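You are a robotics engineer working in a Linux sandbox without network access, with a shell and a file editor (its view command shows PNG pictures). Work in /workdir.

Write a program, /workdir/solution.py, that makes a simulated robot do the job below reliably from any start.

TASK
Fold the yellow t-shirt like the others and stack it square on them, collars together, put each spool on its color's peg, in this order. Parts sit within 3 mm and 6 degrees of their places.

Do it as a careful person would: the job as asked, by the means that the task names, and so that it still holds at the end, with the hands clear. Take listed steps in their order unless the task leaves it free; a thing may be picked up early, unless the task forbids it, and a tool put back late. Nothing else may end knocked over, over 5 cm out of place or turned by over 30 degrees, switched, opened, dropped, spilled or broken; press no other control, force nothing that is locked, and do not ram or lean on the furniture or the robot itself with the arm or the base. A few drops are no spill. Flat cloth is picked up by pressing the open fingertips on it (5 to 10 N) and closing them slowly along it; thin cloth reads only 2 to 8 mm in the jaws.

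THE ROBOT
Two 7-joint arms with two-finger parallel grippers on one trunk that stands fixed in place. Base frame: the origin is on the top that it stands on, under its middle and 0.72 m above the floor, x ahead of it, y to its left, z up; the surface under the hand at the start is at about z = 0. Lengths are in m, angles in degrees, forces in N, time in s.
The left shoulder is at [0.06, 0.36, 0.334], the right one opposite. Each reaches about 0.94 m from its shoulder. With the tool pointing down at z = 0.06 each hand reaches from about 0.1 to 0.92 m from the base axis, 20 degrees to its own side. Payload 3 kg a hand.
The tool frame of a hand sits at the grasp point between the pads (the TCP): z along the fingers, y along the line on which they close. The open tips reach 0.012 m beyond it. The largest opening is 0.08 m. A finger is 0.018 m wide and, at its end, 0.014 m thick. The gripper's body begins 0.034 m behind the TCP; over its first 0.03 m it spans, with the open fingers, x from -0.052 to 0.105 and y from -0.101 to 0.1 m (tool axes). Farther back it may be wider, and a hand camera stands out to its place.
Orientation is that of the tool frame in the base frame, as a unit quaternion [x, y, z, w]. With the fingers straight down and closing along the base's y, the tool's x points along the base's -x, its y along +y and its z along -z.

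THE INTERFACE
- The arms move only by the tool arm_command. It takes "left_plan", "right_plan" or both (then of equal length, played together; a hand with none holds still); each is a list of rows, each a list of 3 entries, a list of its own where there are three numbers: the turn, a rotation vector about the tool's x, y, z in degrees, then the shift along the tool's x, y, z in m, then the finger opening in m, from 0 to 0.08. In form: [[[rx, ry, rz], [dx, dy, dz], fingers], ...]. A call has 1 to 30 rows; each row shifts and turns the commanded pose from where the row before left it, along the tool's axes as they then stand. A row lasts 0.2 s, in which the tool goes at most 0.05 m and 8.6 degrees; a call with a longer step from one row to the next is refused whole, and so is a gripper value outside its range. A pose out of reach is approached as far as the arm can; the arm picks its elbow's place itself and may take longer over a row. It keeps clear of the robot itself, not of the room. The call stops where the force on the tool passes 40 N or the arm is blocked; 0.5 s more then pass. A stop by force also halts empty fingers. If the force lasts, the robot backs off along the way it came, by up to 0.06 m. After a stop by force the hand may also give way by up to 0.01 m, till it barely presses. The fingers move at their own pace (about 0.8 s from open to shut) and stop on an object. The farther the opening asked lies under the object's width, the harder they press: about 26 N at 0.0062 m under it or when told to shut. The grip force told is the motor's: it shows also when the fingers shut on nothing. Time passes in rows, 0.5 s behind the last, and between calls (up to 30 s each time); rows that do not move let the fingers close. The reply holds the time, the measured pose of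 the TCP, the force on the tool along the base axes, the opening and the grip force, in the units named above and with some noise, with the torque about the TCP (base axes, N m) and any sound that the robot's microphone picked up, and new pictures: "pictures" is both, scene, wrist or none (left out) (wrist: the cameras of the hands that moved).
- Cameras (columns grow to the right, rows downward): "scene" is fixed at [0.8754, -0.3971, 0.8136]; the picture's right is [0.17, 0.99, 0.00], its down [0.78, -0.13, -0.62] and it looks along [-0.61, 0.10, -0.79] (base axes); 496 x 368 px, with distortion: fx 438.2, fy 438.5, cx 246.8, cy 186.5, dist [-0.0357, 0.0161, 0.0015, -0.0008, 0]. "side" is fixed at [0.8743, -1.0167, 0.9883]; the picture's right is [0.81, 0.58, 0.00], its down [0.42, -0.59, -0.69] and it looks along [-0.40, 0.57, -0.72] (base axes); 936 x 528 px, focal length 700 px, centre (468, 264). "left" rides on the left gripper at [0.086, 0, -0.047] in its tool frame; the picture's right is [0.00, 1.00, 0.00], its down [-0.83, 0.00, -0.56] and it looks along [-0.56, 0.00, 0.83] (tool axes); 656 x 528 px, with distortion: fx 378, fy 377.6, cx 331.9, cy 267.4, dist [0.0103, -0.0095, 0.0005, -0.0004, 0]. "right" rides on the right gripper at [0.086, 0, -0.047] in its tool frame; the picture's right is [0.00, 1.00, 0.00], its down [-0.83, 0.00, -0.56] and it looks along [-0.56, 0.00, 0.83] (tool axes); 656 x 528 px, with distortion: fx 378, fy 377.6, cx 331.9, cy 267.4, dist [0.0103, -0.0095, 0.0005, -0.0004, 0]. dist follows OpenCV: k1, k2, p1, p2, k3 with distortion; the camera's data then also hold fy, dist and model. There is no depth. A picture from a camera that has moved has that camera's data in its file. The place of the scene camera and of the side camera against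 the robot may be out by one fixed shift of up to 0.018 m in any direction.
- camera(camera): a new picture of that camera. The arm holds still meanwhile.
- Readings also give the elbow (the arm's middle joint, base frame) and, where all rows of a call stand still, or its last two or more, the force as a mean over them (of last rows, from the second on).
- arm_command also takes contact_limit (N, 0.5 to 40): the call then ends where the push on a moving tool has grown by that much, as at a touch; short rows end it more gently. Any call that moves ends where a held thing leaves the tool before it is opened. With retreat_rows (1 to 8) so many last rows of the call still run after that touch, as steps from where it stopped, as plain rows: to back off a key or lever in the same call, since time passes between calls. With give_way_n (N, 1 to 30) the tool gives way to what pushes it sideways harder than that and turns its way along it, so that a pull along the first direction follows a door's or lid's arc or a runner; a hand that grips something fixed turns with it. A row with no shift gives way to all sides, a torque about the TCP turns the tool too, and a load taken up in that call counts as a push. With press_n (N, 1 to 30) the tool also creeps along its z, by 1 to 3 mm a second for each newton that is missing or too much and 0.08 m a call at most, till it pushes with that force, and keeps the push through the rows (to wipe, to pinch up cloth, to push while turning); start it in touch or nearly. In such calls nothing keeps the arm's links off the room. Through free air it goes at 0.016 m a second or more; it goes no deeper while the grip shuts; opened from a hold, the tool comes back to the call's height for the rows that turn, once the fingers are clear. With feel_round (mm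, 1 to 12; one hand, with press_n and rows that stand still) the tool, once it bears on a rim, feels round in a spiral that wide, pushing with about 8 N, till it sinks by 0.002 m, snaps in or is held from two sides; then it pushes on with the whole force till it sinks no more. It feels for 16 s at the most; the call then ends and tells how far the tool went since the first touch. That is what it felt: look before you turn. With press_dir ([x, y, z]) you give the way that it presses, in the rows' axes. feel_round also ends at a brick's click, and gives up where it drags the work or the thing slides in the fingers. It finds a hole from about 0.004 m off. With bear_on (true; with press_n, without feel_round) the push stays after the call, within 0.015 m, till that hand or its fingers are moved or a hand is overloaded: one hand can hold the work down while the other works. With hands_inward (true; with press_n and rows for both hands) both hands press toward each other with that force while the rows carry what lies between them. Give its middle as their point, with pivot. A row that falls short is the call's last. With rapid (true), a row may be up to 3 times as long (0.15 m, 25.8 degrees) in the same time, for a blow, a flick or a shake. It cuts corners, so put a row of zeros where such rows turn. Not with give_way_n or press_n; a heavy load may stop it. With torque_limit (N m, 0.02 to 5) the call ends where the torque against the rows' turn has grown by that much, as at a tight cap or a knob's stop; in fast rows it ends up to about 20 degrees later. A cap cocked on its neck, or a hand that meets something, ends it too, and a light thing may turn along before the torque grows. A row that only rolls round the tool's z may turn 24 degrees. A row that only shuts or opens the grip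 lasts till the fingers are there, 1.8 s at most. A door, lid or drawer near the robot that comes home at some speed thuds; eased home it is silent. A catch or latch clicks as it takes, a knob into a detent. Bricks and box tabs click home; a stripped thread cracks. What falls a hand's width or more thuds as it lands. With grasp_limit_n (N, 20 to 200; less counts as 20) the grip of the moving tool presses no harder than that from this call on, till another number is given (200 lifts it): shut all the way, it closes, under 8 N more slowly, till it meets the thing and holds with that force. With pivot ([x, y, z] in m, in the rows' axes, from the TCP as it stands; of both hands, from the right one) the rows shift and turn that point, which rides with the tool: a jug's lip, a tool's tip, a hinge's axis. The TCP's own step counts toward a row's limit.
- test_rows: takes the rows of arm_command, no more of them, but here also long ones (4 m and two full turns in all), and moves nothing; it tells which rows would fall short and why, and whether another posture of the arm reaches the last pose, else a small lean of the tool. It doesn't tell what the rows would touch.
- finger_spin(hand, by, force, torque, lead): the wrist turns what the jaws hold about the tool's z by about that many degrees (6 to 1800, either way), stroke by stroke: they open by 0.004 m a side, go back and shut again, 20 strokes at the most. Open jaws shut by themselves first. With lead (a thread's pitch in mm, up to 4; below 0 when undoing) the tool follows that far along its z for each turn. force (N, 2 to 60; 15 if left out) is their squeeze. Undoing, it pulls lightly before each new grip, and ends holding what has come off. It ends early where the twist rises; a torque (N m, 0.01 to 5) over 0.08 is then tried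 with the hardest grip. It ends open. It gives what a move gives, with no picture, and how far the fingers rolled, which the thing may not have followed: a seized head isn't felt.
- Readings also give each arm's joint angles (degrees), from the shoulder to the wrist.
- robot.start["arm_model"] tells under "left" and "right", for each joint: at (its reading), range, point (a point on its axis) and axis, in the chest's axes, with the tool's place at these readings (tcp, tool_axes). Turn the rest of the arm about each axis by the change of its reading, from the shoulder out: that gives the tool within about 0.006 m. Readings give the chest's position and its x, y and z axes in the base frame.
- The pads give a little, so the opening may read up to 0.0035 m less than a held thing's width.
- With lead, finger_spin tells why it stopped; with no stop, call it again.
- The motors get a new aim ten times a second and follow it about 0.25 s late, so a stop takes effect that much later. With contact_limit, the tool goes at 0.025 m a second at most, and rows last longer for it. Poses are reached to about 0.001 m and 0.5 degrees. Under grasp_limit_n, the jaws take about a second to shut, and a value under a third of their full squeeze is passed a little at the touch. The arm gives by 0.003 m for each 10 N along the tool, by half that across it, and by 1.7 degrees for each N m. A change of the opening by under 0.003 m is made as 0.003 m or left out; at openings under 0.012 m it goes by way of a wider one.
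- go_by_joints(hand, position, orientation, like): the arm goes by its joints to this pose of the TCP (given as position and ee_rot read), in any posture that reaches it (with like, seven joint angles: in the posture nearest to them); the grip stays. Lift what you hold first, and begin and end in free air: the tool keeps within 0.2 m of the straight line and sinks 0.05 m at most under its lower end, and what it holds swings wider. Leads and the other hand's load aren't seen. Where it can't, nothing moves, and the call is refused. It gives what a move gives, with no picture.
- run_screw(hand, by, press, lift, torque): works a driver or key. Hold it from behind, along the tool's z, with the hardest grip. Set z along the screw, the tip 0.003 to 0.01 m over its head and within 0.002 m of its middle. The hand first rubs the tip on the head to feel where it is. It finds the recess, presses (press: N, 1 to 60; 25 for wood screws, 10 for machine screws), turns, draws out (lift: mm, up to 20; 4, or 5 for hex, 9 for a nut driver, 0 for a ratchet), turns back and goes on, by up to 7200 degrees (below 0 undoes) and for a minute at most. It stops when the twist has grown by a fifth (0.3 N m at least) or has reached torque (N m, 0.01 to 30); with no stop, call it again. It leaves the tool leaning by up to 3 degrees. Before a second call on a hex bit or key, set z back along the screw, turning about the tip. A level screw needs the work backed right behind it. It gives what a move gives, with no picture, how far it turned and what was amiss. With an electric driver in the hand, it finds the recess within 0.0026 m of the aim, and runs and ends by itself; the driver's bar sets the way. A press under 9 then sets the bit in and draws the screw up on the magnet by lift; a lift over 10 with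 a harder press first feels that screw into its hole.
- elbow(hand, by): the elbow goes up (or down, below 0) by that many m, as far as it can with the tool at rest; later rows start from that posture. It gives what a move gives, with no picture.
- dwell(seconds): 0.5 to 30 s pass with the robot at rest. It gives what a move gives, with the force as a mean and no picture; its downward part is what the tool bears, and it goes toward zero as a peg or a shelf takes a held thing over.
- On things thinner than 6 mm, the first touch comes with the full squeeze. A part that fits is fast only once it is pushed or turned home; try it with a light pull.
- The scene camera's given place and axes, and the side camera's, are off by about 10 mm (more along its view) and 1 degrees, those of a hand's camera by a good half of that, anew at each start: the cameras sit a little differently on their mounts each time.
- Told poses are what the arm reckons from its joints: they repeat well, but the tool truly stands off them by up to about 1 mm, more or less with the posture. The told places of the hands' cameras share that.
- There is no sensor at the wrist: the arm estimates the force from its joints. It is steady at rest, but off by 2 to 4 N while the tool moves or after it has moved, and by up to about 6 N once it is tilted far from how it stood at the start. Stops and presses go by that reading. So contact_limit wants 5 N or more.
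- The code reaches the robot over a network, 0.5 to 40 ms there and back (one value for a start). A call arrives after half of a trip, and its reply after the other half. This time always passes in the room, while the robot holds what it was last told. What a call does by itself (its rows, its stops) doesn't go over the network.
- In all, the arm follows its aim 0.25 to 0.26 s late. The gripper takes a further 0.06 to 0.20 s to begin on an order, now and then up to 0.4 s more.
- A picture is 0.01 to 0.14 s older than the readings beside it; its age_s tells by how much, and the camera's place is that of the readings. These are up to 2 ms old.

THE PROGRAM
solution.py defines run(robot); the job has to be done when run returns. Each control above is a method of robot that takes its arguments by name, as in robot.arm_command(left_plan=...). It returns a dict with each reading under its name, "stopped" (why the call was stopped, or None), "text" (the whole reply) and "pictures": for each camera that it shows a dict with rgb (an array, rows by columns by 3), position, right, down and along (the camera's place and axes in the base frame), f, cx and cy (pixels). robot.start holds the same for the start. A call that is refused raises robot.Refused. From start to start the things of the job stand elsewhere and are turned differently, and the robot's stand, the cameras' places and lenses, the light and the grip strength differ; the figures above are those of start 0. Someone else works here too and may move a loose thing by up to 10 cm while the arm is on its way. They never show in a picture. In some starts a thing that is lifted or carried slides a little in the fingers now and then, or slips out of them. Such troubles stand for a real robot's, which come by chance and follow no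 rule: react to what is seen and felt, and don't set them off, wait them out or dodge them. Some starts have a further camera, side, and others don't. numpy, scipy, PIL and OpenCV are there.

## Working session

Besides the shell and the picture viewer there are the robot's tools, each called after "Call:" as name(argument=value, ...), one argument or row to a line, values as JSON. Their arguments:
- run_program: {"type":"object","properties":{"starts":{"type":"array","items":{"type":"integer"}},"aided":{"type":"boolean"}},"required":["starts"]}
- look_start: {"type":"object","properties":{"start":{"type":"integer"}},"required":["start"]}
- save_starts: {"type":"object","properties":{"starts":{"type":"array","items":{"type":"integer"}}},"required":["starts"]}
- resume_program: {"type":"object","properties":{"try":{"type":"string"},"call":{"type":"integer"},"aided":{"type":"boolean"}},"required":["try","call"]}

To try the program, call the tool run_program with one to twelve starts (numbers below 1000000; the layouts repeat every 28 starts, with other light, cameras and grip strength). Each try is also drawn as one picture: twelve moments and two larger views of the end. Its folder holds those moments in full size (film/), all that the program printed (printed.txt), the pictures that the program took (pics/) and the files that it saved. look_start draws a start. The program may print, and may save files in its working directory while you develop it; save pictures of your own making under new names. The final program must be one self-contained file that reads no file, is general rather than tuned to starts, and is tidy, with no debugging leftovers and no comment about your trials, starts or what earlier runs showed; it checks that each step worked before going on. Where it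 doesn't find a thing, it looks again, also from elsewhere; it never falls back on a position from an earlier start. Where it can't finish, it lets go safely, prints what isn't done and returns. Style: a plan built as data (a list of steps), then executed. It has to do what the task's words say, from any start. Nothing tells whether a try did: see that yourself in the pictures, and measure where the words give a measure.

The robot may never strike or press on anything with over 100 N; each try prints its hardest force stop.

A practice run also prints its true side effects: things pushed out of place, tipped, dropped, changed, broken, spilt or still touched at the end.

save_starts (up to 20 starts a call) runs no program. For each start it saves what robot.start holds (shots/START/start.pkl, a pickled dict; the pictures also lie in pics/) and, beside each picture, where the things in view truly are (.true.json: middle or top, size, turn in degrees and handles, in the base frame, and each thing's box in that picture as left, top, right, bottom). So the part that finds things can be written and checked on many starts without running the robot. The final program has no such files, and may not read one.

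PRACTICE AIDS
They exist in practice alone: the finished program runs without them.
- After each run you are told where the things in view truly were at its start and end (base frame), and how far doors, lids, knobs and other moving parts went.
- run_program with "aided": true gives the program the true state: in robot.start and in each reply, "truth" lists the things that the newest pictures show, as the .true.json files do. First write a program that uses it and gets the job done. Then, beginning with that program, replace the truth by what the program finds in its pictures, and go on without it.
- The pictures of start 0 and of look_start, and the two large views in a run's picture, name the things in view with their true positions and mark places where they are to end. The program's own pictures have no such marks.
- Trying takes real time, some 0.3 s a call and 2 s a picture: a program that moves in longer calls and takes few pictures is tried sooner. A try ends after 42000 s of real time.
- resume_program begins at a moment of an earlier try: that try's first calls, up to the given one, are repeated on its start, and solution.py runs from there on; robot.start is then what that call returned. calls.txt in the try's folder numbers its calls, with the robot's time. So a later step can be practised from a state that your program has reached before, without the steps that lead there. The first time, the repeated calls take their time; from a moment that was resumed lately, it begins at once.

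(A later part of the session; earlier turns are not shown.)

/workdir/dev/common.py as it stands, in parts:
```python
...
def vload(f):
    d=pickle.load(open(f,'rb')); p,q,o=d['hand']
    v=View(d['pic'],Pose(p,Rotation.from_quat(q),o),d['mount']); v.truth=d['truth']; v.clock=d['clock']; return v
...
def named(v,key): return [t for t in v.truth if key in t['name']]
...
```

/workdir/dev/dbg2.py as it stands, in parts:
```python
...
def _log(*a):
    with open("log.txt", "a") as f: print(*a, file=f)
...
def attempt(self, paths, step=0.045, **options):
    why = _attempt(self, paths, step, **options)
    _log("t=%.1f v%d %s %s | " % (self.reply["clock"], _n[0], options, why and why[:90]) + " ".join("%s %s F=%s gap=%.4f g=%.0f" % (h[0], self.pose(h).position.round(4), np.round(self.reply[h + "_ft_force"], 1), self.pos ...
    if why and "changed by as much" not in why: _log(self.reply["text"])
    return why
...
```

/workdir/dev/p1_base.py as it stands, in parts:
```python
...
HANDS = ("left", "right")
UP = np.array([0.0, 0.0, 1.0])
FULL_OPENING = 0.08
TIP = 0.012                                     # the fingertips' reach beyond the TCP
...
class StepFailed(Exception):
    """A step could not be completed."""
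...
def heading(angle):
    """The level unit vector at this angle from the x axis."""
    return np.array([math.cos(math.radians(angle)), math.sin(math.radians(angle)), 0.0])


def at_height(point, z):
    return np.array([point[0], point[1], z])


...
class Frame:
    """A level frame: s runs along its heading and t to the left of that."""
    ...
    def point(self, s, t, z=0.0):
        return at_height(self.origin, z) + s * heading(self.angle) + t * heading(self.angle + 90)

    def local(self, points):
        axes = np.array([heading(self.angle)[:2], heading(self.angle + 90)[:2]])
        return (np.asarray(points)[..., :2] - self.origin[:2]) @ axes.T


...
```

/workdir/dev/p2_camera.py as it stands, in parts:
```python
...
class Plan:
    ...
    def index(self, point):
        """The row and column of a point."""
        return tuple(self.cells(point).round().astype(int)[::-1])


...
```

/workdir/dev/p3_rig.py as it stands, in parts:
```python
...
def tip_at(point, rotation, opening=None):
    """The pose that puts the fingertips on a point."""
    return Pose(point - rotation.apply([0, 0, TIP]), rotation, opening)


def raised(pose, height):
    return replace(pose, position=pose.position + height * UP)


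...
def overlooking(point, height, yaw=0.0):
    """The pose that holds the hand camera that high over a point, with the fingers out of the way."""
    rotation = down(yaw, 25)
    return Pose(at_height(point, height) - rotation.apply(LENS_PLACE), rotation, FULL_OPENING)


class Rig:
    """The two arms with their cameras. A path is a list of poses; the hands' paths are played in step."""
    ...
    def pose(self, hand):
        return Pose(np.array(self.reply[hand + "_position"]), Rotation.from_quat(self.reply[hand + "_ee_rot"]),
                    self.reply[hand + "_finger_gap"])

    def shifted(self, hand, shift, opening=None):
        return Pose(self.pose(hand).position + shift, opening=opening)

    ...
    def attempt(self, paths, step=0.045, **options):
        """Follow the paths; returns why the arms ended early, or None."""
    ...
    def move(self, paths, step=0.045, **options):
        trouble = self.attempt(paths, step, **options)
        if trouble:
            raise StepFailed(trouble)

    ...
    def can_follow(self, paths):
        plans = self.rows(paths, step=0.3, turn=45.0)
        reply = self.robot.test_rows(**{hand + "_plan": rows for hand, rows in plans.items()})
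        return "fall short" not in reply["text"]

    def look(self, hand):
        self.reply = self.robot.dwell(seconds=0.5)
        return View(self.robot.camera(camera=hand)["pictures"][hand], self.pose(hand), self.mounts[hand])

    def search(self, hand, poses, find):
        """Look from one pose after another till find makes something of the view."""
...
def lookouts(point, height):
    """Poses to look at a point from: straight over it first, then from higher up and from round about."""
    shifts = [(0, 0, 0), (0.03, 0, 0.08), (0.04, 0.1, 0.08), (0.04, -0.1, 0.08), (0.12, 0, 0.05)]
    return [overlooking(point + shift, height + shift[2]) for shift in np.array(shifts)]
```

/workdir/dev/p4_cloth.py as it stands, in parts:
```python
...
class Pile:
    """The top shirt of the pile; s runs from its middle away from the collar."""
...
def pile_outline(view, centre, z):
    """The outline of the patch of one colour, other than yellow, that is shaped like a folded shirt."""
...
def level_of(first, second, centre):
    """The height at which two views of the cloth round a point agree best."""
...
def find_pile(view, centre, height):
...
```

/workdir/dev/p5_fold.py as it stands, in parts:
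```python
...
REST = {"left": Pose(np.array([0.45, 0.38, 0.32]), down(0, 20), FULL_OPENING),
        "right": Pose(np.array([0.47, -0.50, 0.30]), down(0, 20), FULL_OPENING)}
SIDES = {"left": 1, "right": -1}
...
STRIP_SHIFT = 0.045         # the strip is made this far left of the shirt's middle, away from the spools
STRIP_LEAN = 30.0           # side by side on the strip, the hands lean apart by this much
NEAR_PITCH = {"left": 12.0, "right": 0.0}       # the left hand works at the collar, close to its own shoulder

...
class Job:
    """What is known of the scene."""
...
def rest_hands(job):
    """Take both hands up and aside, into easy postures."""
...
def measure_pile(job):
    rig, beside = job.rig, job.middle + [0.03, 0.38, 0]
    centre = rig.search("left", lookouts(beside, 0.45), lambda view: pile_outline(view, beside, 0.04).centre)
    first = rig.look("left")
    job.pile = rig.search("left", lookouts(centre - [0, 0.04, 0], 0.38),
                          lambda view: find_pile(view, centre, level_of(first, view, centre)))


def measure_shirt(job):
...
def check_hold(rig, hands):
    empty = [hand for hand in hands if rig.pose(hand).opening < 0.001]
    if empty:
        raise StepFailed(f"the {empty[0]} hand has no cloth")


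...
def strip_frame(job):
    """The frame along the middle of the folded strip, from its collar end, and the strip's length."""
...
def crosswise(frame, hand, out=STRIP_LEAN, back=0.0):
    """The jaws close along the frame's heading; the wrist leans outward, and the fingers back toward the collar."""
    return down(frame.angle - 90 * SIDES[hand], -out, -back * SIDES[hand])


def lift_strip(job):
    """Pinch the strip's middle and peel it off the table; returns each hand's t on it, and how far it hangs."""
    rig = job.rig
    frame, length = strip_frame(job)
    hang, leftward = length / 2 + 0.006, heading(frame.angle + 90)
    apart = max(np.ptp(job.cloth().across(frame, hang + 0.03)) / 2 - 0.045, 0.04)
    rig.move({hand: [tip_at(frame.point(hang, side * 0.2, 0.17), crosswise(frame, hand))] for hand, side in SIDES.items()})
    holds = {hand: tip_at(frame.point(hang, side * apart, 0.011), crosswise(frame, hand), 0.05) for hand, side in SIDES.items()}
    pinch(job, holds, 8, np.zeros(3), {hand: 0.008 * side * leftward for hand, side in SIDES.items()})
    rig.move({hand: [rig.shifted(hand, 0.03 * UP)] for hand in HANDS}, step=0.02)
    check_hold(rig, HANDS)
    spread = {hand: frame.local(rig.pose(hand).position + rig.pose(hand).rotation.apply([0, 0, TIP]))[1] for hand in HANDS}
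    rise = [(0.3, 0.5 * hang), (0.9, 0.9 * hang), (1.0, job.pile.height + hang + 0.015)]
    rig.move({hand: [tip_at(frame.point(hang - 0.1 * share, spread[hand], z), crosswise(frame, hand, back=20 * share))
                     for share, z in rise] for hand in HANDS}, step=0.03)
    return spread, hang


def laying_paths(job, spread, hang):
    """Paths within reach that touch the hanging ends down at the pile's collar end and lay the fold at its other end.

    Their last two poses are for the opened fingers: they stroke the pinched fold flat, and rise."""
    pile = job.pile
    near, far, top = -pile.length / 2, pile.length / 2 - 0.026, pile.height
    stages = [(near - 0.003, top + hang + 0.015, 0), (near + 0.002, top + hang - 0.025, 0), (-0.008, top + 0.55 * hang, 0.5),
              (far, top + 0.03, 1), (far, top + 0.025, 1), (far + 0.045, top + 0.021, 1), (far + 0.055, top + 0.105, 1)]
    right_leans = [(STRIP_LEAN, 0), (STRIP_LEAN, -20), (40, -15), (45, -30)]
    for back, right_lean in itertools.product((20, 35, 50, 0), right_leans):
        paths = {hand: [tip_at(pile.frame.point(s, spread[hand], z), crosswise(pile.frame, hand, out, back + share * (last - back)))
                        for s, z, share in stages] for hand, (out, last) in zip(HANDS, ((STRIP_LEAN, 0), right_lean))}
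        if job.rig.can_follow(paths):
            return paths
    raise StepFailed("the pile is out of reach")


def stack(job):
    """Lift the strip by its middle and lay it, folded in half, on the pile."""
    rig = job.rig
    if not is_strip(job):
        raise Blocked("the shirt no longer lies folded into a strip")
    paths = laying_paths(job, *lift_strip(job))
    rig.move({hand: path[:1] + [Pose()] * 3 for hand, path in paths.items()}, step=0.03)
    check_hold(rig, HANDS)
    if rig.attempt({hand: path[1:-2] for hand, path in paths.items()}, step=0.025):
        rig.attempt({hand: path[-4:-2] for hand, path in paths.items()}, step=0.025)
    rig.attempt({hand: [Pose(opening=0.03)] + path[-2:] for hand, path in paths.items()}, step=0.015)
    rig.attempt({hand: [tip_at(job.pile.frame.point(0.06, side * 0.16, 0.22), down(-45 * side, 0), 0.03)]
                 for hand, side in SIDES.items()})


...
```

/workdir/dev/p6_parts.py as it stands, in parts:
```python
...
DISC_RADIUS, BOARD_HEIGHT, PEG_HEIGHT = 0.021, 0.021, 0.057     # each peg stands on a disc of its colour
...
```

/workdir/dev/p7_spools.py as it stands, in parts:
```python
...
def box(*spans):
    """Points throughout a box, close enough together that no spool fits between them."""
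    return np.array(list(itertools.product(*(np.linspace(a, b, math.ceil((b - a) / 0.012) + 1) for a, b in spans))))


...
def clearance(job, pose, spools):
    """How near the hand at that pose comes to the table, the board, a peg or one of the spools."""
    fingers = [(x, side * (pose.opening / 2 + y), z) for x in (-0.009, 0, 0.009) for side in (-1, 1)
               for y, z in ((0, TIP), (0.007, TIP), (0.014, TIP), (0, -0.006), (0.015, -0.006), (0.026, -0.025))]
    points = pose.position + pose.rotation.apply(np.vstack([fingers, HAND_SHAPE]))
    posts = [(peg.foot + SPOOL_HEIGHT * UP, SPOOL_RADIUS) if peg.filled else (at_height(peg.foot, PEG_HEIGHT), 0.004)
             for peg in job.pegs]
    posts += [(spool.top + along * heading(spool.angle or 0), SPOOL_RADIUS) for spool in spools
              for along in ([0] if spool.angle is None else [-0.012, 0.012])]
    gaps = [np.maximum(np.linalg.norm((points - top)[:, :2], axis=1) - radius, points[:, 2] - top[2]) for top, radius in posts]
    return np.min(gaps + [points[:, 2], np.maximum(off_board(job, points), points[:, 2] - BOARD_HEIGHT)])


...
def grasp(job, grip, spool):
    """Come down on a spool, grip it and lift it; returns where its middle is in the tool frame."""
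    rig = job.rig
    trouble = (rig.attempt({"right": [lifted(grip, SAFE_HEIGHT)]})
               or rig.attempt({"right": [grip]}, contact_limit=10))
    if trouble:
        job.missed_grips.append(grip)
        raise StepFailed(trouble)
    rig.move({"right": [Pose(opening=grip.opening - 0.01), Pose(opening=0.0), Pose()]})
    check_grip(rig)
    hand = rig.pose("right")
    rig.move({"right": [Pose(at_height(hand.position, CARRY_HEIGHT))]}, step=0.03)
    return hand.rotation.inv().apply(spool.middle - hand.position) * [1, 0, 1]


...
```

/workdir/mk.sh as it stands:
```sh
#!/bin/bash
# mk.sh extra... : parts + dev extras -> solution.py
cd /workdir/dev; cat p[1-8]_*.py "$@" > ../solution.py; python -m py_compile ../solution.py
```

View /workdir/pics/a.png

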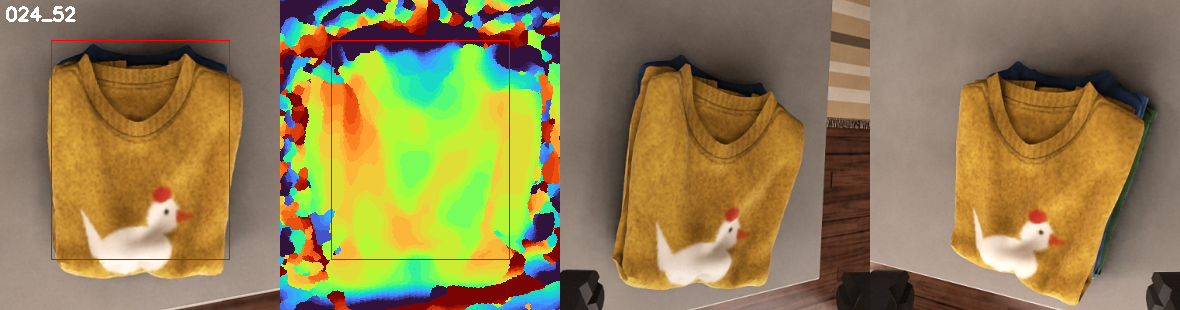

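```bash
cd /workdir/dev; cat > t_b4.py <<'E'
from common import *
for d in sorted(glob.glob('/workdir/runs/01[379]_start*')+glob.glob('/workdir/runs/020*')):
    V=[vload(f) for f in sorted(glob.glob(d+'/v*l.pkl'))[-3:]]
    V=[v for v in V if v.truth and named(v,'blue t-shirt') and named(v,'yellow')]
    if not V: continue
    v=V[-1]; b=named(v,'blue t-shirt')[0]; y=named(v,'yellow')[0]; f=Frame(np.array(b['centre']),b['yaw']-90)
    if d.endswith('020_start6'): print(y); print(b)
    print(d[-11:],y['top_z'],round(y['centre'][2],3),(f.local(np.array(y['corners']))*1000).round().astype(int).tolist())
E
python t_b4.py
```

```text
/013_start0 0.087 0.057 [[-102, 106], [-99, -68], [99, -95], [100, 80]]
/013_start1 0.076 0.056 [[-109, 91], [-91, -105], [104, -87], [103, 86]]
013_start11 0.079 0.054 [[-95, -80], [105, -85], [107, 90], [-103, 94]]
013_start13 0.084 0.057 [[-90, -93], [102, -86], [89, 67], [-102, 123]]
013_start18 0.085 0.053 [[-84, -101], [112, -87], [110, 89], [-100, 92]]
/013_start2 0.079 0.055 [[-101, 104], [-87, -84], [108, -87], [105, 83]]
013_start25 0.083 0.055 [[-99, -82], [96, -85], [110, 86], [-94, 98]]
/013_start3 0.083 0.055 [[-100, 90], [-90, -94], [103, -73], [106, 86]]
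/013_start4 0.039 0.01 [[-422, -217], [-73, -469], [7, -328], [-355, -103]]
/013_start5 0.077 0.054 [[-101, 87], [-86, -93], [107, -87], [103, 87]]
/013_start8 0.078 0.055 [[-96, 96], [-91, -84], [107, -89], [109, 83]]
/013_start9 0.086 0.058 [[-107, 90], [-83, -98], [94, -91], [100, 85]]
/017_start0 0.079 0.054 [[-93, 96], [-81, -105], [103, -83], [104, 84]]
/017_start1 0.074 0.054 [[-89, 108], [-97, -87], [106, -87], [102, 90]]
017_start11 0.078 0.055 [[-98, 97], [-83, -109], [109, -85], [100, 84]]
017_start13 0.081 0.055 [[-93, 101], [-87, -89], [117, -88], [110, 74]]
017_start18 0.101 0.022 [[-111, -329], [-67, -459], [324, -275], [253, -171]]
/017_start2 0.08 0.056 [[-82, 107], [-103, -81], [106, -83], [107, 82]]
017_start25 0.081 0.056 [[-94, -76], [106, -82], [100, 88], [-79, 119]]
/017_start3 0.076 0.054 [[-91, 97], [-95, -90], [107, -73], [104, 88]]
/017_start4 0.078 0.055 [[-85, 101], [-83, -98], [116, -82], [110, 82]]
/017_start5 0.077 0.055 [[-99, 79], [-78, -108], [109, -75], [102, 83]]
/017_start8 0.079 0.054 [[-85, 95], [-83, -111], [104, -86], [110, 85]]
/017_start9 0.084 0.057 [[-91, 107], [-97, -75], [115, -77], [105, 77]]
019_start10 0.08 0.056 [[-94, 96], [-114, -68], [101, -75], [95, 81]]
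019_start12 0.084 0.055 [[-94, 87], [-65, -115], [101, -77], [102, 79]]
019_start15 0.08 0.053 [[-91, 81], [-99, -94], [104, -77], [102, 77]]
019_start17 0.085 0.059 [[-92, -92], [109, -82], [101, 77], [-91, 95]]
019_start19 0.079 0.055 [[-98, 87], [-88, -97], [110, -71], [101, 77]]
019_start22 0.079 0.055 [[-84, 100], [-92, -90], [109, -79], [110, 73]]
019_start23 0.078 0.054 [[-102, -80], [107, -78], [107, 83], [-92, 87]]
019_start26 0.078 0.054 [[-106, -76], [107, -73], [101, 76], [-101, 89]]
019_start27 0.082 0.056 [[-87, 101], [-101, -72], [103, -78], [109, 73]]
/019_start6 0.077 0.055 [[-92, -81], [109, -75], [101, 86], [-94, 83]]
/019_start7 0.08 0.056 [[-113, -61], [107, -76], [102, 74], [-102, 76]]
{'name': 'yellow t-shirt', 'centre': [0.478, 0.332, 0.054], 'corners': [[0.375, 0.246, 0.062], [0.573, 0.248, 0.061], [0.573, 0.415, 0.049], [0.381, 0.425, 0.051]], 'top_z': 0.077, 'own_corners': [[0.388, 0.308, 0.054], [0.375, 0.354, 0.047], [0.425, 0.295, 0.051], [0.443, 0.396, 0.057]], 'lies_open': 0.26, 'neck': [0.371, 0.326, 0.044]}
{'name': 'folded blue t-shirt', 'centre': [0.459, 0.333, 0.031], 'size': [0.189, 0.229, 0.021], 'yaw': 88.0, 'tilt': 0, 'foot_top_z': [0.021, 0.042]}
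/020_start6 0.077 0.054 [[-81, -90], [117, -81], [111, 86], [-81, 89]]
```

```bash
cd /workdir/dev; python - <<'E'
import cv2,numpy as np
d='/workdir/runs/024_start52/'
a=[cv2.resize(cv2.imread(d+f'a{i}_side.png')[110:330,580:820],(420,385),interpolation=cv2.INTER_CUBIC) for i in(2,3,4,5)]
b=[cv2.resize(cv2.imread(d+f'a{i}_scene.png')[110:275,376:496],(420,385*3//2),interpolation=cv2.INTER_CUBIC) for i in(2,3,4,5)]
c=[cv2.resize(cv2.imread(d+f'a{i}_{c}.png'),(420,338),interpolation=cv2.INTER_AREA)[::-1,::-1] for c in('left','right') for i in(3,4)]
cv2.imwrite('../pics/a.png',np.vstack([np.hstack(a),np.hstack(b),np.hstack(c)]))
E
```

```text
(no output)
```

View /workdir/pics/a.png

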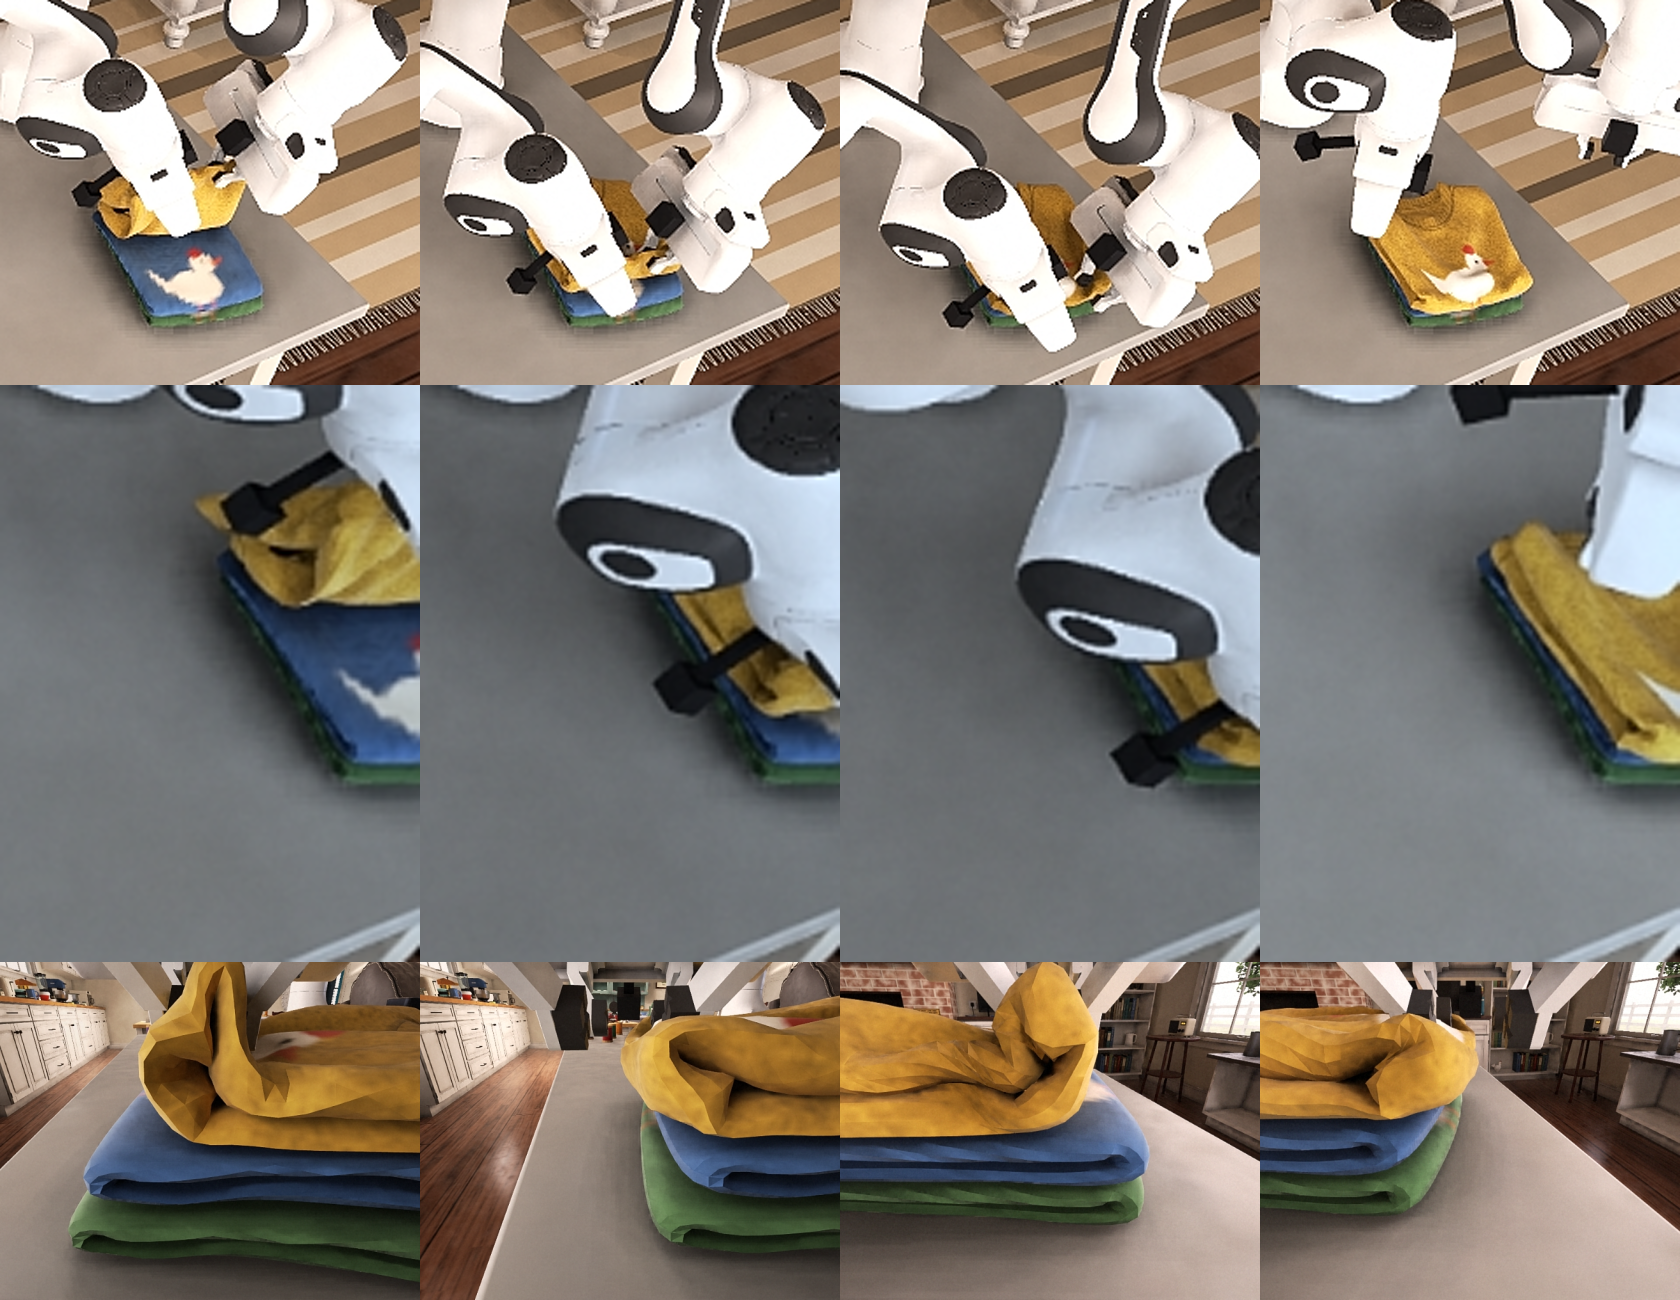

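```bash
cd /workdir/dev; cat ../runs/013_start4/printed.txt | tail -5 | cut -c1-300; mkdir -p old/r021; cp p[1-8]_*.py old/r021/; python - <<'E'
def sub(f,a,b):
    s=open(f).read(); assert s.count(a)==1,(f,a,s.count(a)); open(f,'w').write(s.replace(a,b))
sub('p5_fold.py','''    centre = rig.search("left", lookouts(beside, 0.45), lambda view: pile_outline(view, beside, 0.04).centre)
    first = rig.look("left")
    job.pile = rig.search("left", lookouts(centre - [0, 0.04, 0], 0.38),
                          lambda view: find_pile(view, centre, level_of(first, view, centre)))
''','''    centre = rig.search("left", lookouts(beside, 0.45), lambda view: pile_outline(view, beside, 0.04).centre)
    rig.attempt({"left": [overlooking(centre - [0, 0.15, 0], 0.38)]})
    aslant = rig.look("left")
    job.pile = rig.search("left", lookouts(centre, 0.38),
                          lambda view: find_pile(view, centre, level_of(aslant, view, centre)))
''')
s=open('p5_fold.py').read()
a=s.index('def lift_strip'); b=s.index('def stack(')
s=s[:a]+'''def lift_strip(job):
    """Pinch the strip's middle and peel it off the table; returns each hand's t on it, and how far it hangs.

    The jaws begin wide open, so that they gather the sleeves' lower edges too and these cannot swing out."""
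    rig = job.rig
    frame, length = strip_frame(job)
    middle, hang, leftward = length / 2, (length - FULL_OPENING) / 2, heading(frame.angle + 90)
    rig.move({hand: [tip_at(frame.point(middle, side * 0.2, 0.17), crosswise(frame, hand))]
              for hand, side in SIDES.items()})
    holds = {hand: tip_at(frame.point(middle, side * STRIP_HOLD, 0.014), crosswise(frame, hand), FULL_OPENING)
             for hand, side in SIDES.items()}
    pinch(job, holds, 8, np.zeros(3), {hand: 0.008 * side * leftward for hand, side in SIDES.items()})
    rig.move({hand: [rig.shifted(hand, 0.03 * UP)] for hand in HANDS}, step=0.02)
    check_hold(rig, HANDS)
    spread = {hand: frame.local(fingertips(rig.pose(hand)))[1] for hand in HANDS}
    rise = [(0.3, 0.5 * hang), (0.9, 0.9 * hang), (1.0, job.pile.height + hang + 0.035)]
    rig.move({hand: [tip_at(frame.point(middle - 0.1 * share, spread[hand], z), crosswise(frame, hand, back=20 * share))
                     for share, z in rise] for hand in HANDS}, step=0.03)
    return spread, hang


def laying_paths(job, spread, hang):
    """Paths within reach that touch the hanging ends down at the pile's collar end and lay the fold at its other end.

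    Their last two poses are for the opened fingers: they stroke the pinched fold flat, and rise."""
    pile = job.pile
    first = pile.frame.point(-pile.length / 2 - CREEP, 0)
    stages = [(-0.003, hang + 0.035, 0), (0.002, hang, 0), (0.5 * hang, 0.62 * hang, 0.5), (hang - 0.008, 0.036, 1),
              (hang - 0.006, 0.03, 1), (hang + 0.05, 0.027, 1), (hang + 0.06, 0.11, 1)]
    frame = Frame(first, pile.frame.angle)
    right_leans = [(STRIP_LEAN, 0), (STRIP_LEAN, -20), (40, -15), (45, -30)]
    for back, right_lean in itertools.product((20, 35, 50, 0), right_leans):
        paths = {hand: [tip_at(frame.point(s, spread[hand], pile.height + z),
                               crosswise(frame, hand, out, back + share * (last - back))) for s, z, share in stages]
                 for hand, (out, last) in zip(HANDS, ((STRIP_LEAN, 0), right_lean))}
        if job.rig.can_follow(paths):
            return paths
    raise StepFailed("the pile is out of reach")


'''+s[b:]
open('p5_fold.py','w').write(s)
sub('p5_fold.py','''STRIP_LEAN = 30.0           # side by side on the strip, the hands lean apart by this much
''','''STRIP_HOLD = 0.04           # the hands take the strip this far to either side of its middle
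STRIP_LEAN = 30.0           # side by side on the strip, the hands lean apart by this much
CREEP = 0.011               # the folded shirt comes to lie this far beyond where its ends are set down
''')
sub('p3_rig.py','''def raised(pose, height):''','''def fingertips(pose):
    return pose.position + pose.rotation.apply([0, 0, TIP])


def raised(pose, height):''')
sub('p7_spools.py','''    """Points throughout a box, close enough together that no spool fits between them."""''','''    """Points throughout a box, close enough together that nothing 0.02 thick fits between them."""''')
sub('p7_spools.py','''else (at_height(peg.foot, PEG_HEIGHT), 0.004)''','''else (at_height(peg.foot, PEG_HEIGHT), 0.011)''')
sub('p7_spools.py','''or rig.attempt({"right": [grip]}, contact_limit=10))''','''or rig.attempt({"right": [grip]}, step=0.002, contact_limit=10))''')
sub('dbg2.py','''gap=%.4f g=%.0f" % (h[0], self.pose(h).position.round(4), np.round(self.reply[h + "_ft_force"], 1), self.pose(h).opening, self.reply[h + "_grip_force"])''','''gap=%.4f g=%.0f q=%s" % (h[0], self.pose(h).position.round(4), np.round(self.reply[h + "_ft_force"], 1), self.pose(h).opening, self.reply[h + "_grip_force"], ",".join("%.0f" % q for q in self.reply[h + "_joint angles"]))''')
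E
cat > e17.py <<'E'

def run(robot):
    job = Job(Rig(robot)); rig = job.rig
    print([j["range"] for j in robot.start["arm_model"]["left"]["joints"]] if "joints" in robot.start["arm_model"]["left"] else robot.start["arm_model"]["left"]) if 0 else None
    T = {t["name"]: t for t in robot.start["truth"]}
    y, b = T["yellow t-shirt"], T["folded blue t-shirt"]
    job.middle = np.array([0.365, y["centre"][1], 0])
    job.pile = Pile(Frame(at_height(b["centre"], 0), b["yaw"] - 90), 0.218, 0.179, 0.036 + 0.01)
    frame = Frame(np.array([0.142, y["centre"][1] + 0.055, 0]), 0.0)
    globals()["strip_frame"] = lambda job: (frame, 0.446)
    globals()["check_hold"] = lambda *a: None
    def pinch(job, holds, *a):
        rig.move({hand: [raised(hold, 0.07)] for hand, hold in holds.items()})
        rig.move({hand: [raised(hold, 0.012)] for hand, hold in holds.items()})
    globals()["pinch"] = pinch
    globals()["is_strip"] = lambda job: True
    rig.move({"right": [REST["right"]]}); rig.move({"left": [overlooking(job.middle, 0.53)]})
    try: stack(job)
    except Exception as e: print("FAILED", e)
E
cd ..; ./mk.sh dbg2.py e17.py
```

```text
   strip -1.6 [-0.082  0.083] [-0.09   0.086] [-0.083  0.083]
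  ! t=98 stopped in row 6 (left hand): the arm was blocked (arm near the other arm); the commanded  []
stopped in row 6 (left hand): the arm was blocked (arm near the other arm); the commanded pose is now the measured one
```

Call:
run_program(
  starts=[3,4,10,11,13,18,21,25],
  aided=true,
)

```text
start 3: the program crashed; ended at 0 s after 0 calls; force stops 0; side effects: none; picture: runs/025_start3/film.png
truly, at the start (base frame, m): yellow t-shirt middle [0.356, -0.055, 0.002], its own corners (two of the hem, then the upper outer ends) [[0.587, 0.112, 0.002], [0.588, -0.221, 0.002], [0.241, -0.307, 0.003], [0.241, 0.197, 0.003]], the middle of its top edge [0.153, -0.055, 0.002], 100% lying open; red darning spool middle [0.47, -0.419, 0.022], turned 114.0 degrees; green darning spool middle [0.554, -0.365, 0.022], turned 23.0 degrees; white darning spool middle [0.39, -0.553, 0.022], turned -169.0 degrees; blue darning spool middle [0.414, -0.479, 0.022], turned -99.0 degrees; orange darning spool middle [0.431, -0.349, 0.022], turned -119.0 degrees; purple darning spool middle [0.58, -0.475, 0.022], turned 50.0 degrees; spool peg board middle [0.28, -0.44, 0.029], turned 90.0 degrees
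truly, at the end (base frame, m): yellow t-shirt middle [0.356, -0.055, 0.002], its own corners (two of the hem, then the upper outer ends) [[0.587, 0.112, 0.002], [0.588, -0.221, 0.002], [0.241, -0.307, 0.003], [0.241, 0.197, 0.003]], the middle of its top edge [0.153, -0.055, 0.002], 100% lying open; red darning spool middle [0.47, -0.419, 0.022], turned 114.0 degrees; green darning spool middle [0.554, -0.365, 0.022], turned 23.0 degrees; white darning spool middle [0.39, -0.553, 0.022], turned -169.0 degrees; blue darning spool middle [0.414, -0.479, 0.022], turned -99.0 degrees; orange darning spool middle [0.431, -0.349, 0.022], turned -119.0 degrees; purple darning spool middle [0.58, -0.475, 0.022], turned 50.0 degrees; spool peg board middle [0.28, -0.44, 0.029], turned 90.0 degrees
Traceback (most recent call last):
  File "solution.py", line 1373, in run
    y, b = T["yellow t-shirt"], T["folded blue t-shirt"]
                                ~^^^^^^^^^^^^^^^^^^^^^^^
KeyError: 'folded blue t-shirt'

start 4: the program crashed; ended at 0 s after 0 calls; force stops 0; side effects: none; picture: runs/025_start4/film.png
truly, at the start (base frame, m): yellow t-shirt middle [0.356, -0.055, 0.002], its own corners (two of the hem, then the upper outer ends) [[0.587, 0.112, 0.002], [0.588, -0.221, 0.002], [0.241, -0.307, 0.003], [0.241, 0.197, 0.003]], the middle of its top edge [0.153, -0.055, 0.002], 100% lying open; red darning spool middle [0.297, -0.572, 0.022], turned -10.0 degrees; green darning spool middle [0.414, -0.278, 0.022], turned -115.0 degrees; white darning spool middle [0.458, -0.509, 0.022], turned -118.0 degrees; blue darning spool middle [0.414, -0.39, 0.022], turned -59.0 degrees; orange darning spool middle [0.388, -0.496, 0.022],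 turned -176.0 degrees; purple darning spool middle [0.583, -0.278, 0.022], turned -47.0 degrees; spool peg board middle [0.28, -0.44, 0.029], turned 90.0 degrees
truly, at the end (base frame, m): yellow t-shirt middle [0.356, -0.055, 0.002], its own corners (two of the hem, then the upper outer ends) [[0.587, 0.112, 0.002], [0.588, -0.221, 0.002], [0.241, -0.307, 0.003], [0.241, 0.197, 0.003]], the middle of its top edge [0.153, -0.055, 0.002], 100% lying open; red darning spool middle [0.297, -0.572, 0.022], turned -10.0 degrees; green darning spool middle [0.414, -0.278, 0.022], turned -115.0 degrees; white darning spool middle [0.458, -0.509, 0.022], turned -118.0 degrees; blue darning spool middle [0.414, -0.39, 0.022], turned -59.0 degrees; orange darning spool middle [0.388, -0.496, 0.022], turned -176.0 degrees; purple darning spool middle [0.583, -0.278, 0.022], turned -47.0 degrees; spool peg board middle [0.28, -0.44, 0.029], turned 90.0 degrees
Traceback (most recent call last):
  File "solution.py", line 1373, in run
    y, b = T["yellow t-shirt"], T["folded blue t-shirt"]
                                ~^^^^^^^^^^^^^^^^^^^^^^^
KeyError: 'folded blue t-shirt'

start 10: the program crashed; ended at 0 s after 0 calls; force stops 0; side effects: none; picture: runs/025_start10/film.png
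truly, at the start (base frame, m): yellow t-shirt middle [0.356, -0.055, 0.002], its own corners (two of the hem, then the upper outer ends) [[0.587, 0.112, 0.002], [0.588, -0.221, 0.002], [0.241, -0.307, 0.003], [0.241, 0.197, 0.003]], the middle of its top edge [0.153, -0.055, 0.002], 100% lying open; red darning spool middle [0.448, -0.442, 0.022], turned -24.0 degrees; green darning spool middle [0.548, -0.3, 0.022], turned 120.0 degrees; white darning spool middle [0.405, -0.566, 0.022], turned -76.0 degrees; blue darning spool middle [0.542, -0.496, 0.022], turned 80.0 degrees; orange darning spool middle [0.431, -0.345, 0.022], turned -178.0 degrees; purple darning spool middle [0.574, -0.422, 0.022], turned -70.0 degrees; spool peg board middle [0.28, -0.44, 0.029], turned 90.0 degrees
truly, at the end (base frame, m): yellow t-shirt middle [0.356, -0.055, 0.002], its own corners (two of the hem, then the upper outer ends) [[0.587, 0.112, 0.002], [0.588, -0.221, 0.002], [0.241, -0.307, 0.003], [0.241, 0.197, 0.003]], the middle of its top edge [0.153, -0.055, 0.002], 100% lying open; red darning spool middle [0.448, -0.442, 0.022], turned -24.0 degrees; green darning spool middle [0.548, -0.3, 0.022], turned 120.0 degrees; white darning spool middle [0.405, -0.566, 0.022], turned -76.0 degrees; blue darning spool middle [0.542, -0.496, 0.022], turned 80.0 degrees; orange darning spool middle [0.431, -0.345, 0.022], turned -178.0 degrees; purple darning spool middle [0.574, -0.422, 0.022], turned -70.0 degrees; spool peg board middle [0.28, -0.44, 0.029], turned 90.0 degrees
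Traceback (most recent call last):
  File "solution.py", line 1373, in run
    y, b = T["yellow t-shirt"], T["folded blue t-shirt"]
                                ~^^^^^^^^^^^^^^^^^^^^^^^
KeyError: 'folded blue t-shirt'

start 11: the program crashed; ended at 0 s after 0 calls; force stops 0; side effects: none; picture: runs/025_start11/film.png
truly, at the start (base frame, m): yellow t-shirt middle [0.356, -0.055, 0.002], its own corners (two of the hem, then the upper outer ends) [[0.587, 0.112, 0.002], [0.588, -0.221, 0.002], [0.241, -0.307, 0.003], [0.241, 0.197, 0.003]], the middle of its top edge [0.153, -0.055, 0.002], 100% lying open; red darning spool middle [0.533, -0.512, 0.022], turned 157.0 degrees; green darning spool middle [0.453, -0.437, 0.022], turned -174.0 degrees; white darning spool middle [0.396, -0.436, 0.022], turned -58.0 degrees; blue darning spool middle [0.542, -0.345, 0.022], turned -69.0 degrees; orange darning spool middle [0.506, -0.435, 0.022], turned 170.0 degrees; purple darning spool middle [0.348, -0.568, 0.022], turned 56.0 degrees; spool peg board middle [0.28, -0.44, 0.029], turned 90.0 degrees
truly, at the end (base frame, m): yellow t-shirt middle [0.356, -0.055, 0.002], its own corners (two of the hem, then the upper outer ends) [[0.587, 0.112, 0.002], [0.588, -0.221, 0.002], [0.241, -0.307, 0.003], [0.241, 0.197, 0.003]], the middle of its top edge [0.153, -0.055, 0.002], 100% lying open; red darning spool middle [0.533, -0.512, 0.022], turned 157.0 degrees; green darning spool middle [0.453, -0.437, 0.022], turned -174.0 degrees; white darning spool middle [0.396, -0.436, 0.022], turned -58.0 degrees; blue darning spool middle [0.542, -0.345, 0.022], turned -69.0 degrees; orange darning spool middle [0.506, -0.435, 0.022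], turned 170.0 degrees; purple darning spool middle [0.348, -0.568, 0.022], turned 56.0 degrees; spool peg board middle [0.28, -0.44, 0.029], turned 90.0 degrees
Traceback (most recent call last):
  File "solution.py", line 1373, in run
    y, b = T["yellow t-shirt"], T["folded blue t-shirt"]
                                ~^^^^^^^^^^^^^^^^^^^^^^^
KeyError: 'folded blue t-shirt'

start 13: the program crashed; ended at 0 s after 0 calls; force stops 0; side effects: none; picture: runs/025_start13/film.png
truly, at the start (base frame, m): yellow t-shirt middle [0.356, -0.155, 0.002], its own corners (two of the hem, then the upper outer ends) [[0.587, 0.012, 0.002], [0.588, -0.321, 0.002], [0.241, -0.407, 0.003], [0.241, 0.097, 0.003]], the middle of its top edge [0.153, -0.155, 0.002], 100% lying open; red darning spool middle [0.498, -0.409, 0.022], turned 47.0 degrees; green darning spool middle [0.382, -0.528, 0.022], turned 101.0 degrees; white darning spool middle [0.49, -0.603, 0.022], turned -109.0 degrees; blue darning spool middle [0.436, -0.626, 0.022], turned 173.0 degrees; orange darning spool middle [0.563, -0.408, 0.022], turned -101.0 degrees; purple darning spool middle [0.361, -0.408, 0.022], turned 109.0 degrees; spool peg board middle [0.28, -0.54, 0.029], turned 90.0 degrees
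truly, at the end (base frame, m): yellow t-shirt middle [0.356, -0.155, 0.002], its own corners (two of the hem, then the upper outer ends) [[0.587, 0.012, 0.002], [0.588, -0.321, 0.002], [0.241, -0.407, 0.003], [0.241, 0.097, 0.003]], the middle of its top edge [0.153, -0.155, 0.002], 100% lying open; red darning spool middle [0.498, -0.409, 0.022], turned 47.0 degrees; green darning spool middle [0.382, -0.528, 0.022], turned 101.0 degrees; white darning spool middle [0.49, -0.603, 0.022], turned -109.0 degrees; blue darning spool middle [0.436, -0.626, 0.022], turned 173.0 degrees; orange darning spool middle [0.563, -0.408, 0.022], turned -101.0 degrees; purple darning spool middle [0.361, -0.408, 0.022], turned 109.0 degrees; spool peg board middle [0.28, -0.54, 0.029], turned 90.0 degrees
Traceback (most recent call last):
  File "solution.py", line 1373, in run
    y, b = T["yellow t-shirt"], T["folded blue t-shirt"]
                                ~^^^^^^^^^^^^^^^^^^^^^^^
KeyError: 'folded blue t-shirt'

start 18: the program crashed; ended at 0 s after 0 calls; force stops 0; side effects: none; picture: runs/025_start18/film.png
truly, at the start (base frame, m): yellow t-shirt middle [0.356, -0.155, 0.002], its own corners (two of the hem, then the upper outer ends) [[0.587, 0.012, 0.002], [0.588, -0.321, 0.002], [0.241, -0.407, 0.003], [0.241, 0.097, 0.003]], the middle of its top edge [0.153, -0.155, 0.002], 100% lying open; red darning spool middle [0.542, -0.532, 0.022], turned -177.0 degrees; green darning spool middle [0.523, -0.593, 0.022], turned -128.0 degrees; white darning spool middle [0.417, -0.57, 0.022], turned 19.0 degrees; blue darning spool middle [0.548, -0.38, 0.022], turned 132.0 degrees; orange darning spool middle [0.381, -0.348, 0.022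], turned -30.0 degrees; purple darning spool middle [0.366, -0.682, 0.022], turned 154.0 degrees; spool peg board middle [0.28, -0.54, 0.029], turned 90.0 degrees
truly, at the end (base frame, m): yellow t-shirt middle [0.356, -0.155, 0.002], its own corners (two of the hem, then the upper outer ends) [[0.587, 0.012, 0.002], [0.588, -0.321, 0.002], [0.241, -0.407, 0.003], [0.241, 0.097, 0.003]], the middle of its top edge [0.153, -0.155, 0.002], 100% lying open; red darning spool middle [0.542, -0.532, 0.022], turned -177.0 degrees; green darning spool middle [0.523, -0.593, 0.022], turned -128.0 degrees; white darning spool middle [0.417, -0.57, 0.022], turned 19.0 degrees; blue darning spool middle [0.548, -0.38, 0.022], turned 132.0 degrees; orange darning spool middle [0.381, -0.348, 0.022], turned -30.0 degrees; purple darning spool middle [0.366, -0.682, 0.022], turned 154.0 degrees; spool peg board middle [0.28, -0.54, 0.029], turned 90.0 degrees
Traceback (most recent call last):
  File "solution.py", line 1373, in run
    y, b = T["yellow t-shirt"], T["folded blue t-shirt"]
                                ~^^^^^^^^^^^^^^^^^^^^^^^
KeyError: 'folded blue t-shirt'

start 21: the program crashed; ended at 0 s after 0 calls; force stops 0; side effects: none; picture: runs/025_start21/film.png
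truly, at the start (base frame, m): yellow t-shirt middle [0.356, -0.155, 0.002], its own corners (two of the hem, then the upper outer ends) [[0.587, 0.012, 0.002], [0.588, -0.321, 0.002], [0.241, -0.407, 0.003], [0.241, 0.097, 0.003]], the middle of its top edge [0.153, -0.155, 0.002], 100% lying open; red darning spool middle [0.491, -0.538, 0.022], turned 16.0 degrees; green darning spool middle [0.571, -0.479, 0.022], turned 65.0 degrees; white darning spool middle [0.365, -0.387, 0.022], turned 168.0 degrees; blue darning spool middle [0.538, -0.406, 0.022], turned -150.0 degrees; orange darning spool middle [0.398, -0.457, 0.022], turned 125.0 degrees; purple darning spool middle [0.557, -0.571, 0.022], turned 60.0 degrees; spool peg board middle [0.28, -0.54, 0.029], turned 90.0 degrees
truly, at the end (base frame, m): yellow t-shirt middle [0.356, -0.155, 0.002], its own corners (two of the hem, then the upper outer ends) [[0.587, 0.012, 0.002], [0.588, -0.321, 0.002], [0.241, -0.407, 0.003], [0.241, 0.097, 0.003]], the middle of its top edge [0.153, -0.155, 0.002], 100% lying open; red darning spool middle [0.491, -0.538, 0.022], turned 16.0 degrees; green darning spool middle [0.571, -0.479, 0.022], turned 65.0 degrees; white darning spool middle [0.365, -0.387, 0.022], turned 168.0 degrees; blue darning spool middle [0.538, -0.406, 0.022], turned -150.0 degrees; orange darning spool middle [0.398, -0.457, 0.022], turned 125.0 degrees; purple darning spool middle [0.557, -0.571, 0.022], turned 60.0 degrees; spool peg board middle [0.28, -0.54, 0.029], turned 90.0 degrees
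Traceback (most recent call last):
  File "solution.py", line 1373, in run
    y, b = T["yellow t-shirt"], T["folded blue t-shirt"]
                                ~^^^^^^^^^^^^^^^^^^^^^^^
KeyError: 'folded blue t-shirt'

start 25: the program crashed; ended at 0 s after 0 calls; force stops 0; side effects: none; picture: runs/025_start25/film.png
truly, at the start (base frame, m): yellow t-shirt middle [0.356, -0.155, 0.002], its own corners (two of the hem, then the upper outer ends) [[0.587, 0.012, 0.002], [0.588, -0.321, 0.002], [0.241, -0.407, 0.003], [0.241, 0.097, 0.003]], the middle of its top edge [0.153, -0.155, 0.002], 100% lying open; red darning spool middle [0.493, -0.413, 0.022], turned -175.0 degrees; green darning spool middle [0.435, -0.465, 0.022], turned 112.0 degrees; white darning spool middle [0.35, -0.663, 0.022], turned 63.0 degrees; blue darning spool middle [0.575, -0.431, 0.022], turned -61.0 degrees; orange darning spool middle [0.354, -0.418, 0.022], turned 75.0 degrees; purple darning spool middle [0.48, -0.632, 0.022], turned -77.0 degrees; spool peg board middle [0.28, -0.54, 0.029], turned 90.0 degrees
truly, at the end (base frame, m): yellow t-shirt middle [0.356, -0.155, 0.002], its own corners (two of the hem, then the upper outer ends) [[0.587, 0.012, 0.002], [0.588, -0.321, 0.002], [0.241, -0.407, 0.003], [0.241, 0.097, 0.003]], the middle of its top edge [0.153, -0.155, 0.002], 100% lying open; red darning spool middle [0.493, -0.413, 0.022], turned -175.0 degrees; green darning spool middle [0.435, -0.465, 0.022], turned 112.0 degrees; white darning spool middle [0.35, -0.663, 0.022], turned 63.0 degrees; blue darning spool middle [0.575, -0.431, 0.022], turned -61.0 degrees; orange darning spool middle [0.354, -0.418, 0.022],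 turned 75.0 degrees; purple darning spool middle [0.48, -0.632, 0.022], turned -77.0 degrees; spool peg board middle [0.28, -0.54, 0.029], turned 90.0 degrees
Traceback (most recent call last):
  File "solution.py", line 1373, in run
    y, b = T["yellow t-shirt"], T["folded blue t-shirt"]
                                ~^^^^^^^^^^^^^^^^^^^^^^^
KeyError: 'folded blue t-shirt'
```

```bash
cd /workdir/dev; cat > e17.py <<'E'

def run(robot):
    job = Job(Rig(robot)); rig = job.rig
    yc = [t for t in robot.start["truth"] if "yellow" in t["name"]][0]["centre"][1]
    piles = ([(.359,.331,109),(.406,.348,121),(.338,.342,85),(.369,.363,95),(.444,.344,78),(.33,.36,70),(.33,.35,120)] if yc > -.1 else
             [(.334,.218,88),(.399,.258,66),(.334,.243,113),(.357,.238,77),(.33,.26,65),(.33,.2,120)])
    job.middle = np.array([0.365, yc, 0])
    frame = Frame(np.array([0.142, yc + 0.055, 0]), 0.0)
    globals()["strip_frame"] = lambda job: (frame, 0.446)
    globals()["check_hold"] = lambda *a: None
    def pinch(job, holds, *a):
        rig.move({hand: [raised(hold, 0.07)] for hand, hold in holds.items()})
        rig.move({hand: [raised(hold, 0.012)] for hand, hold in holds.items()})
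    globals()["pinch"] = pinch
    globals()["is_strip"] = lambda job: True
    for x, y, a in piles:
        job.pile = Pile(Frame(np.array([x, y, 0]), a - 90), 0.218, 0.179, 0.036 + 0.01)
        _log("#PILE", x, y, a)
        rest_hands(job); rig.move({"left": [overlooking(job.middle, 0.53)]})
        try: stack(job)
        except Exception as e: print(x, y, a, "FAILED", e)
E
cd ..; ./mk.sh dbg2.py e17.py
```

```text
(no output)
```

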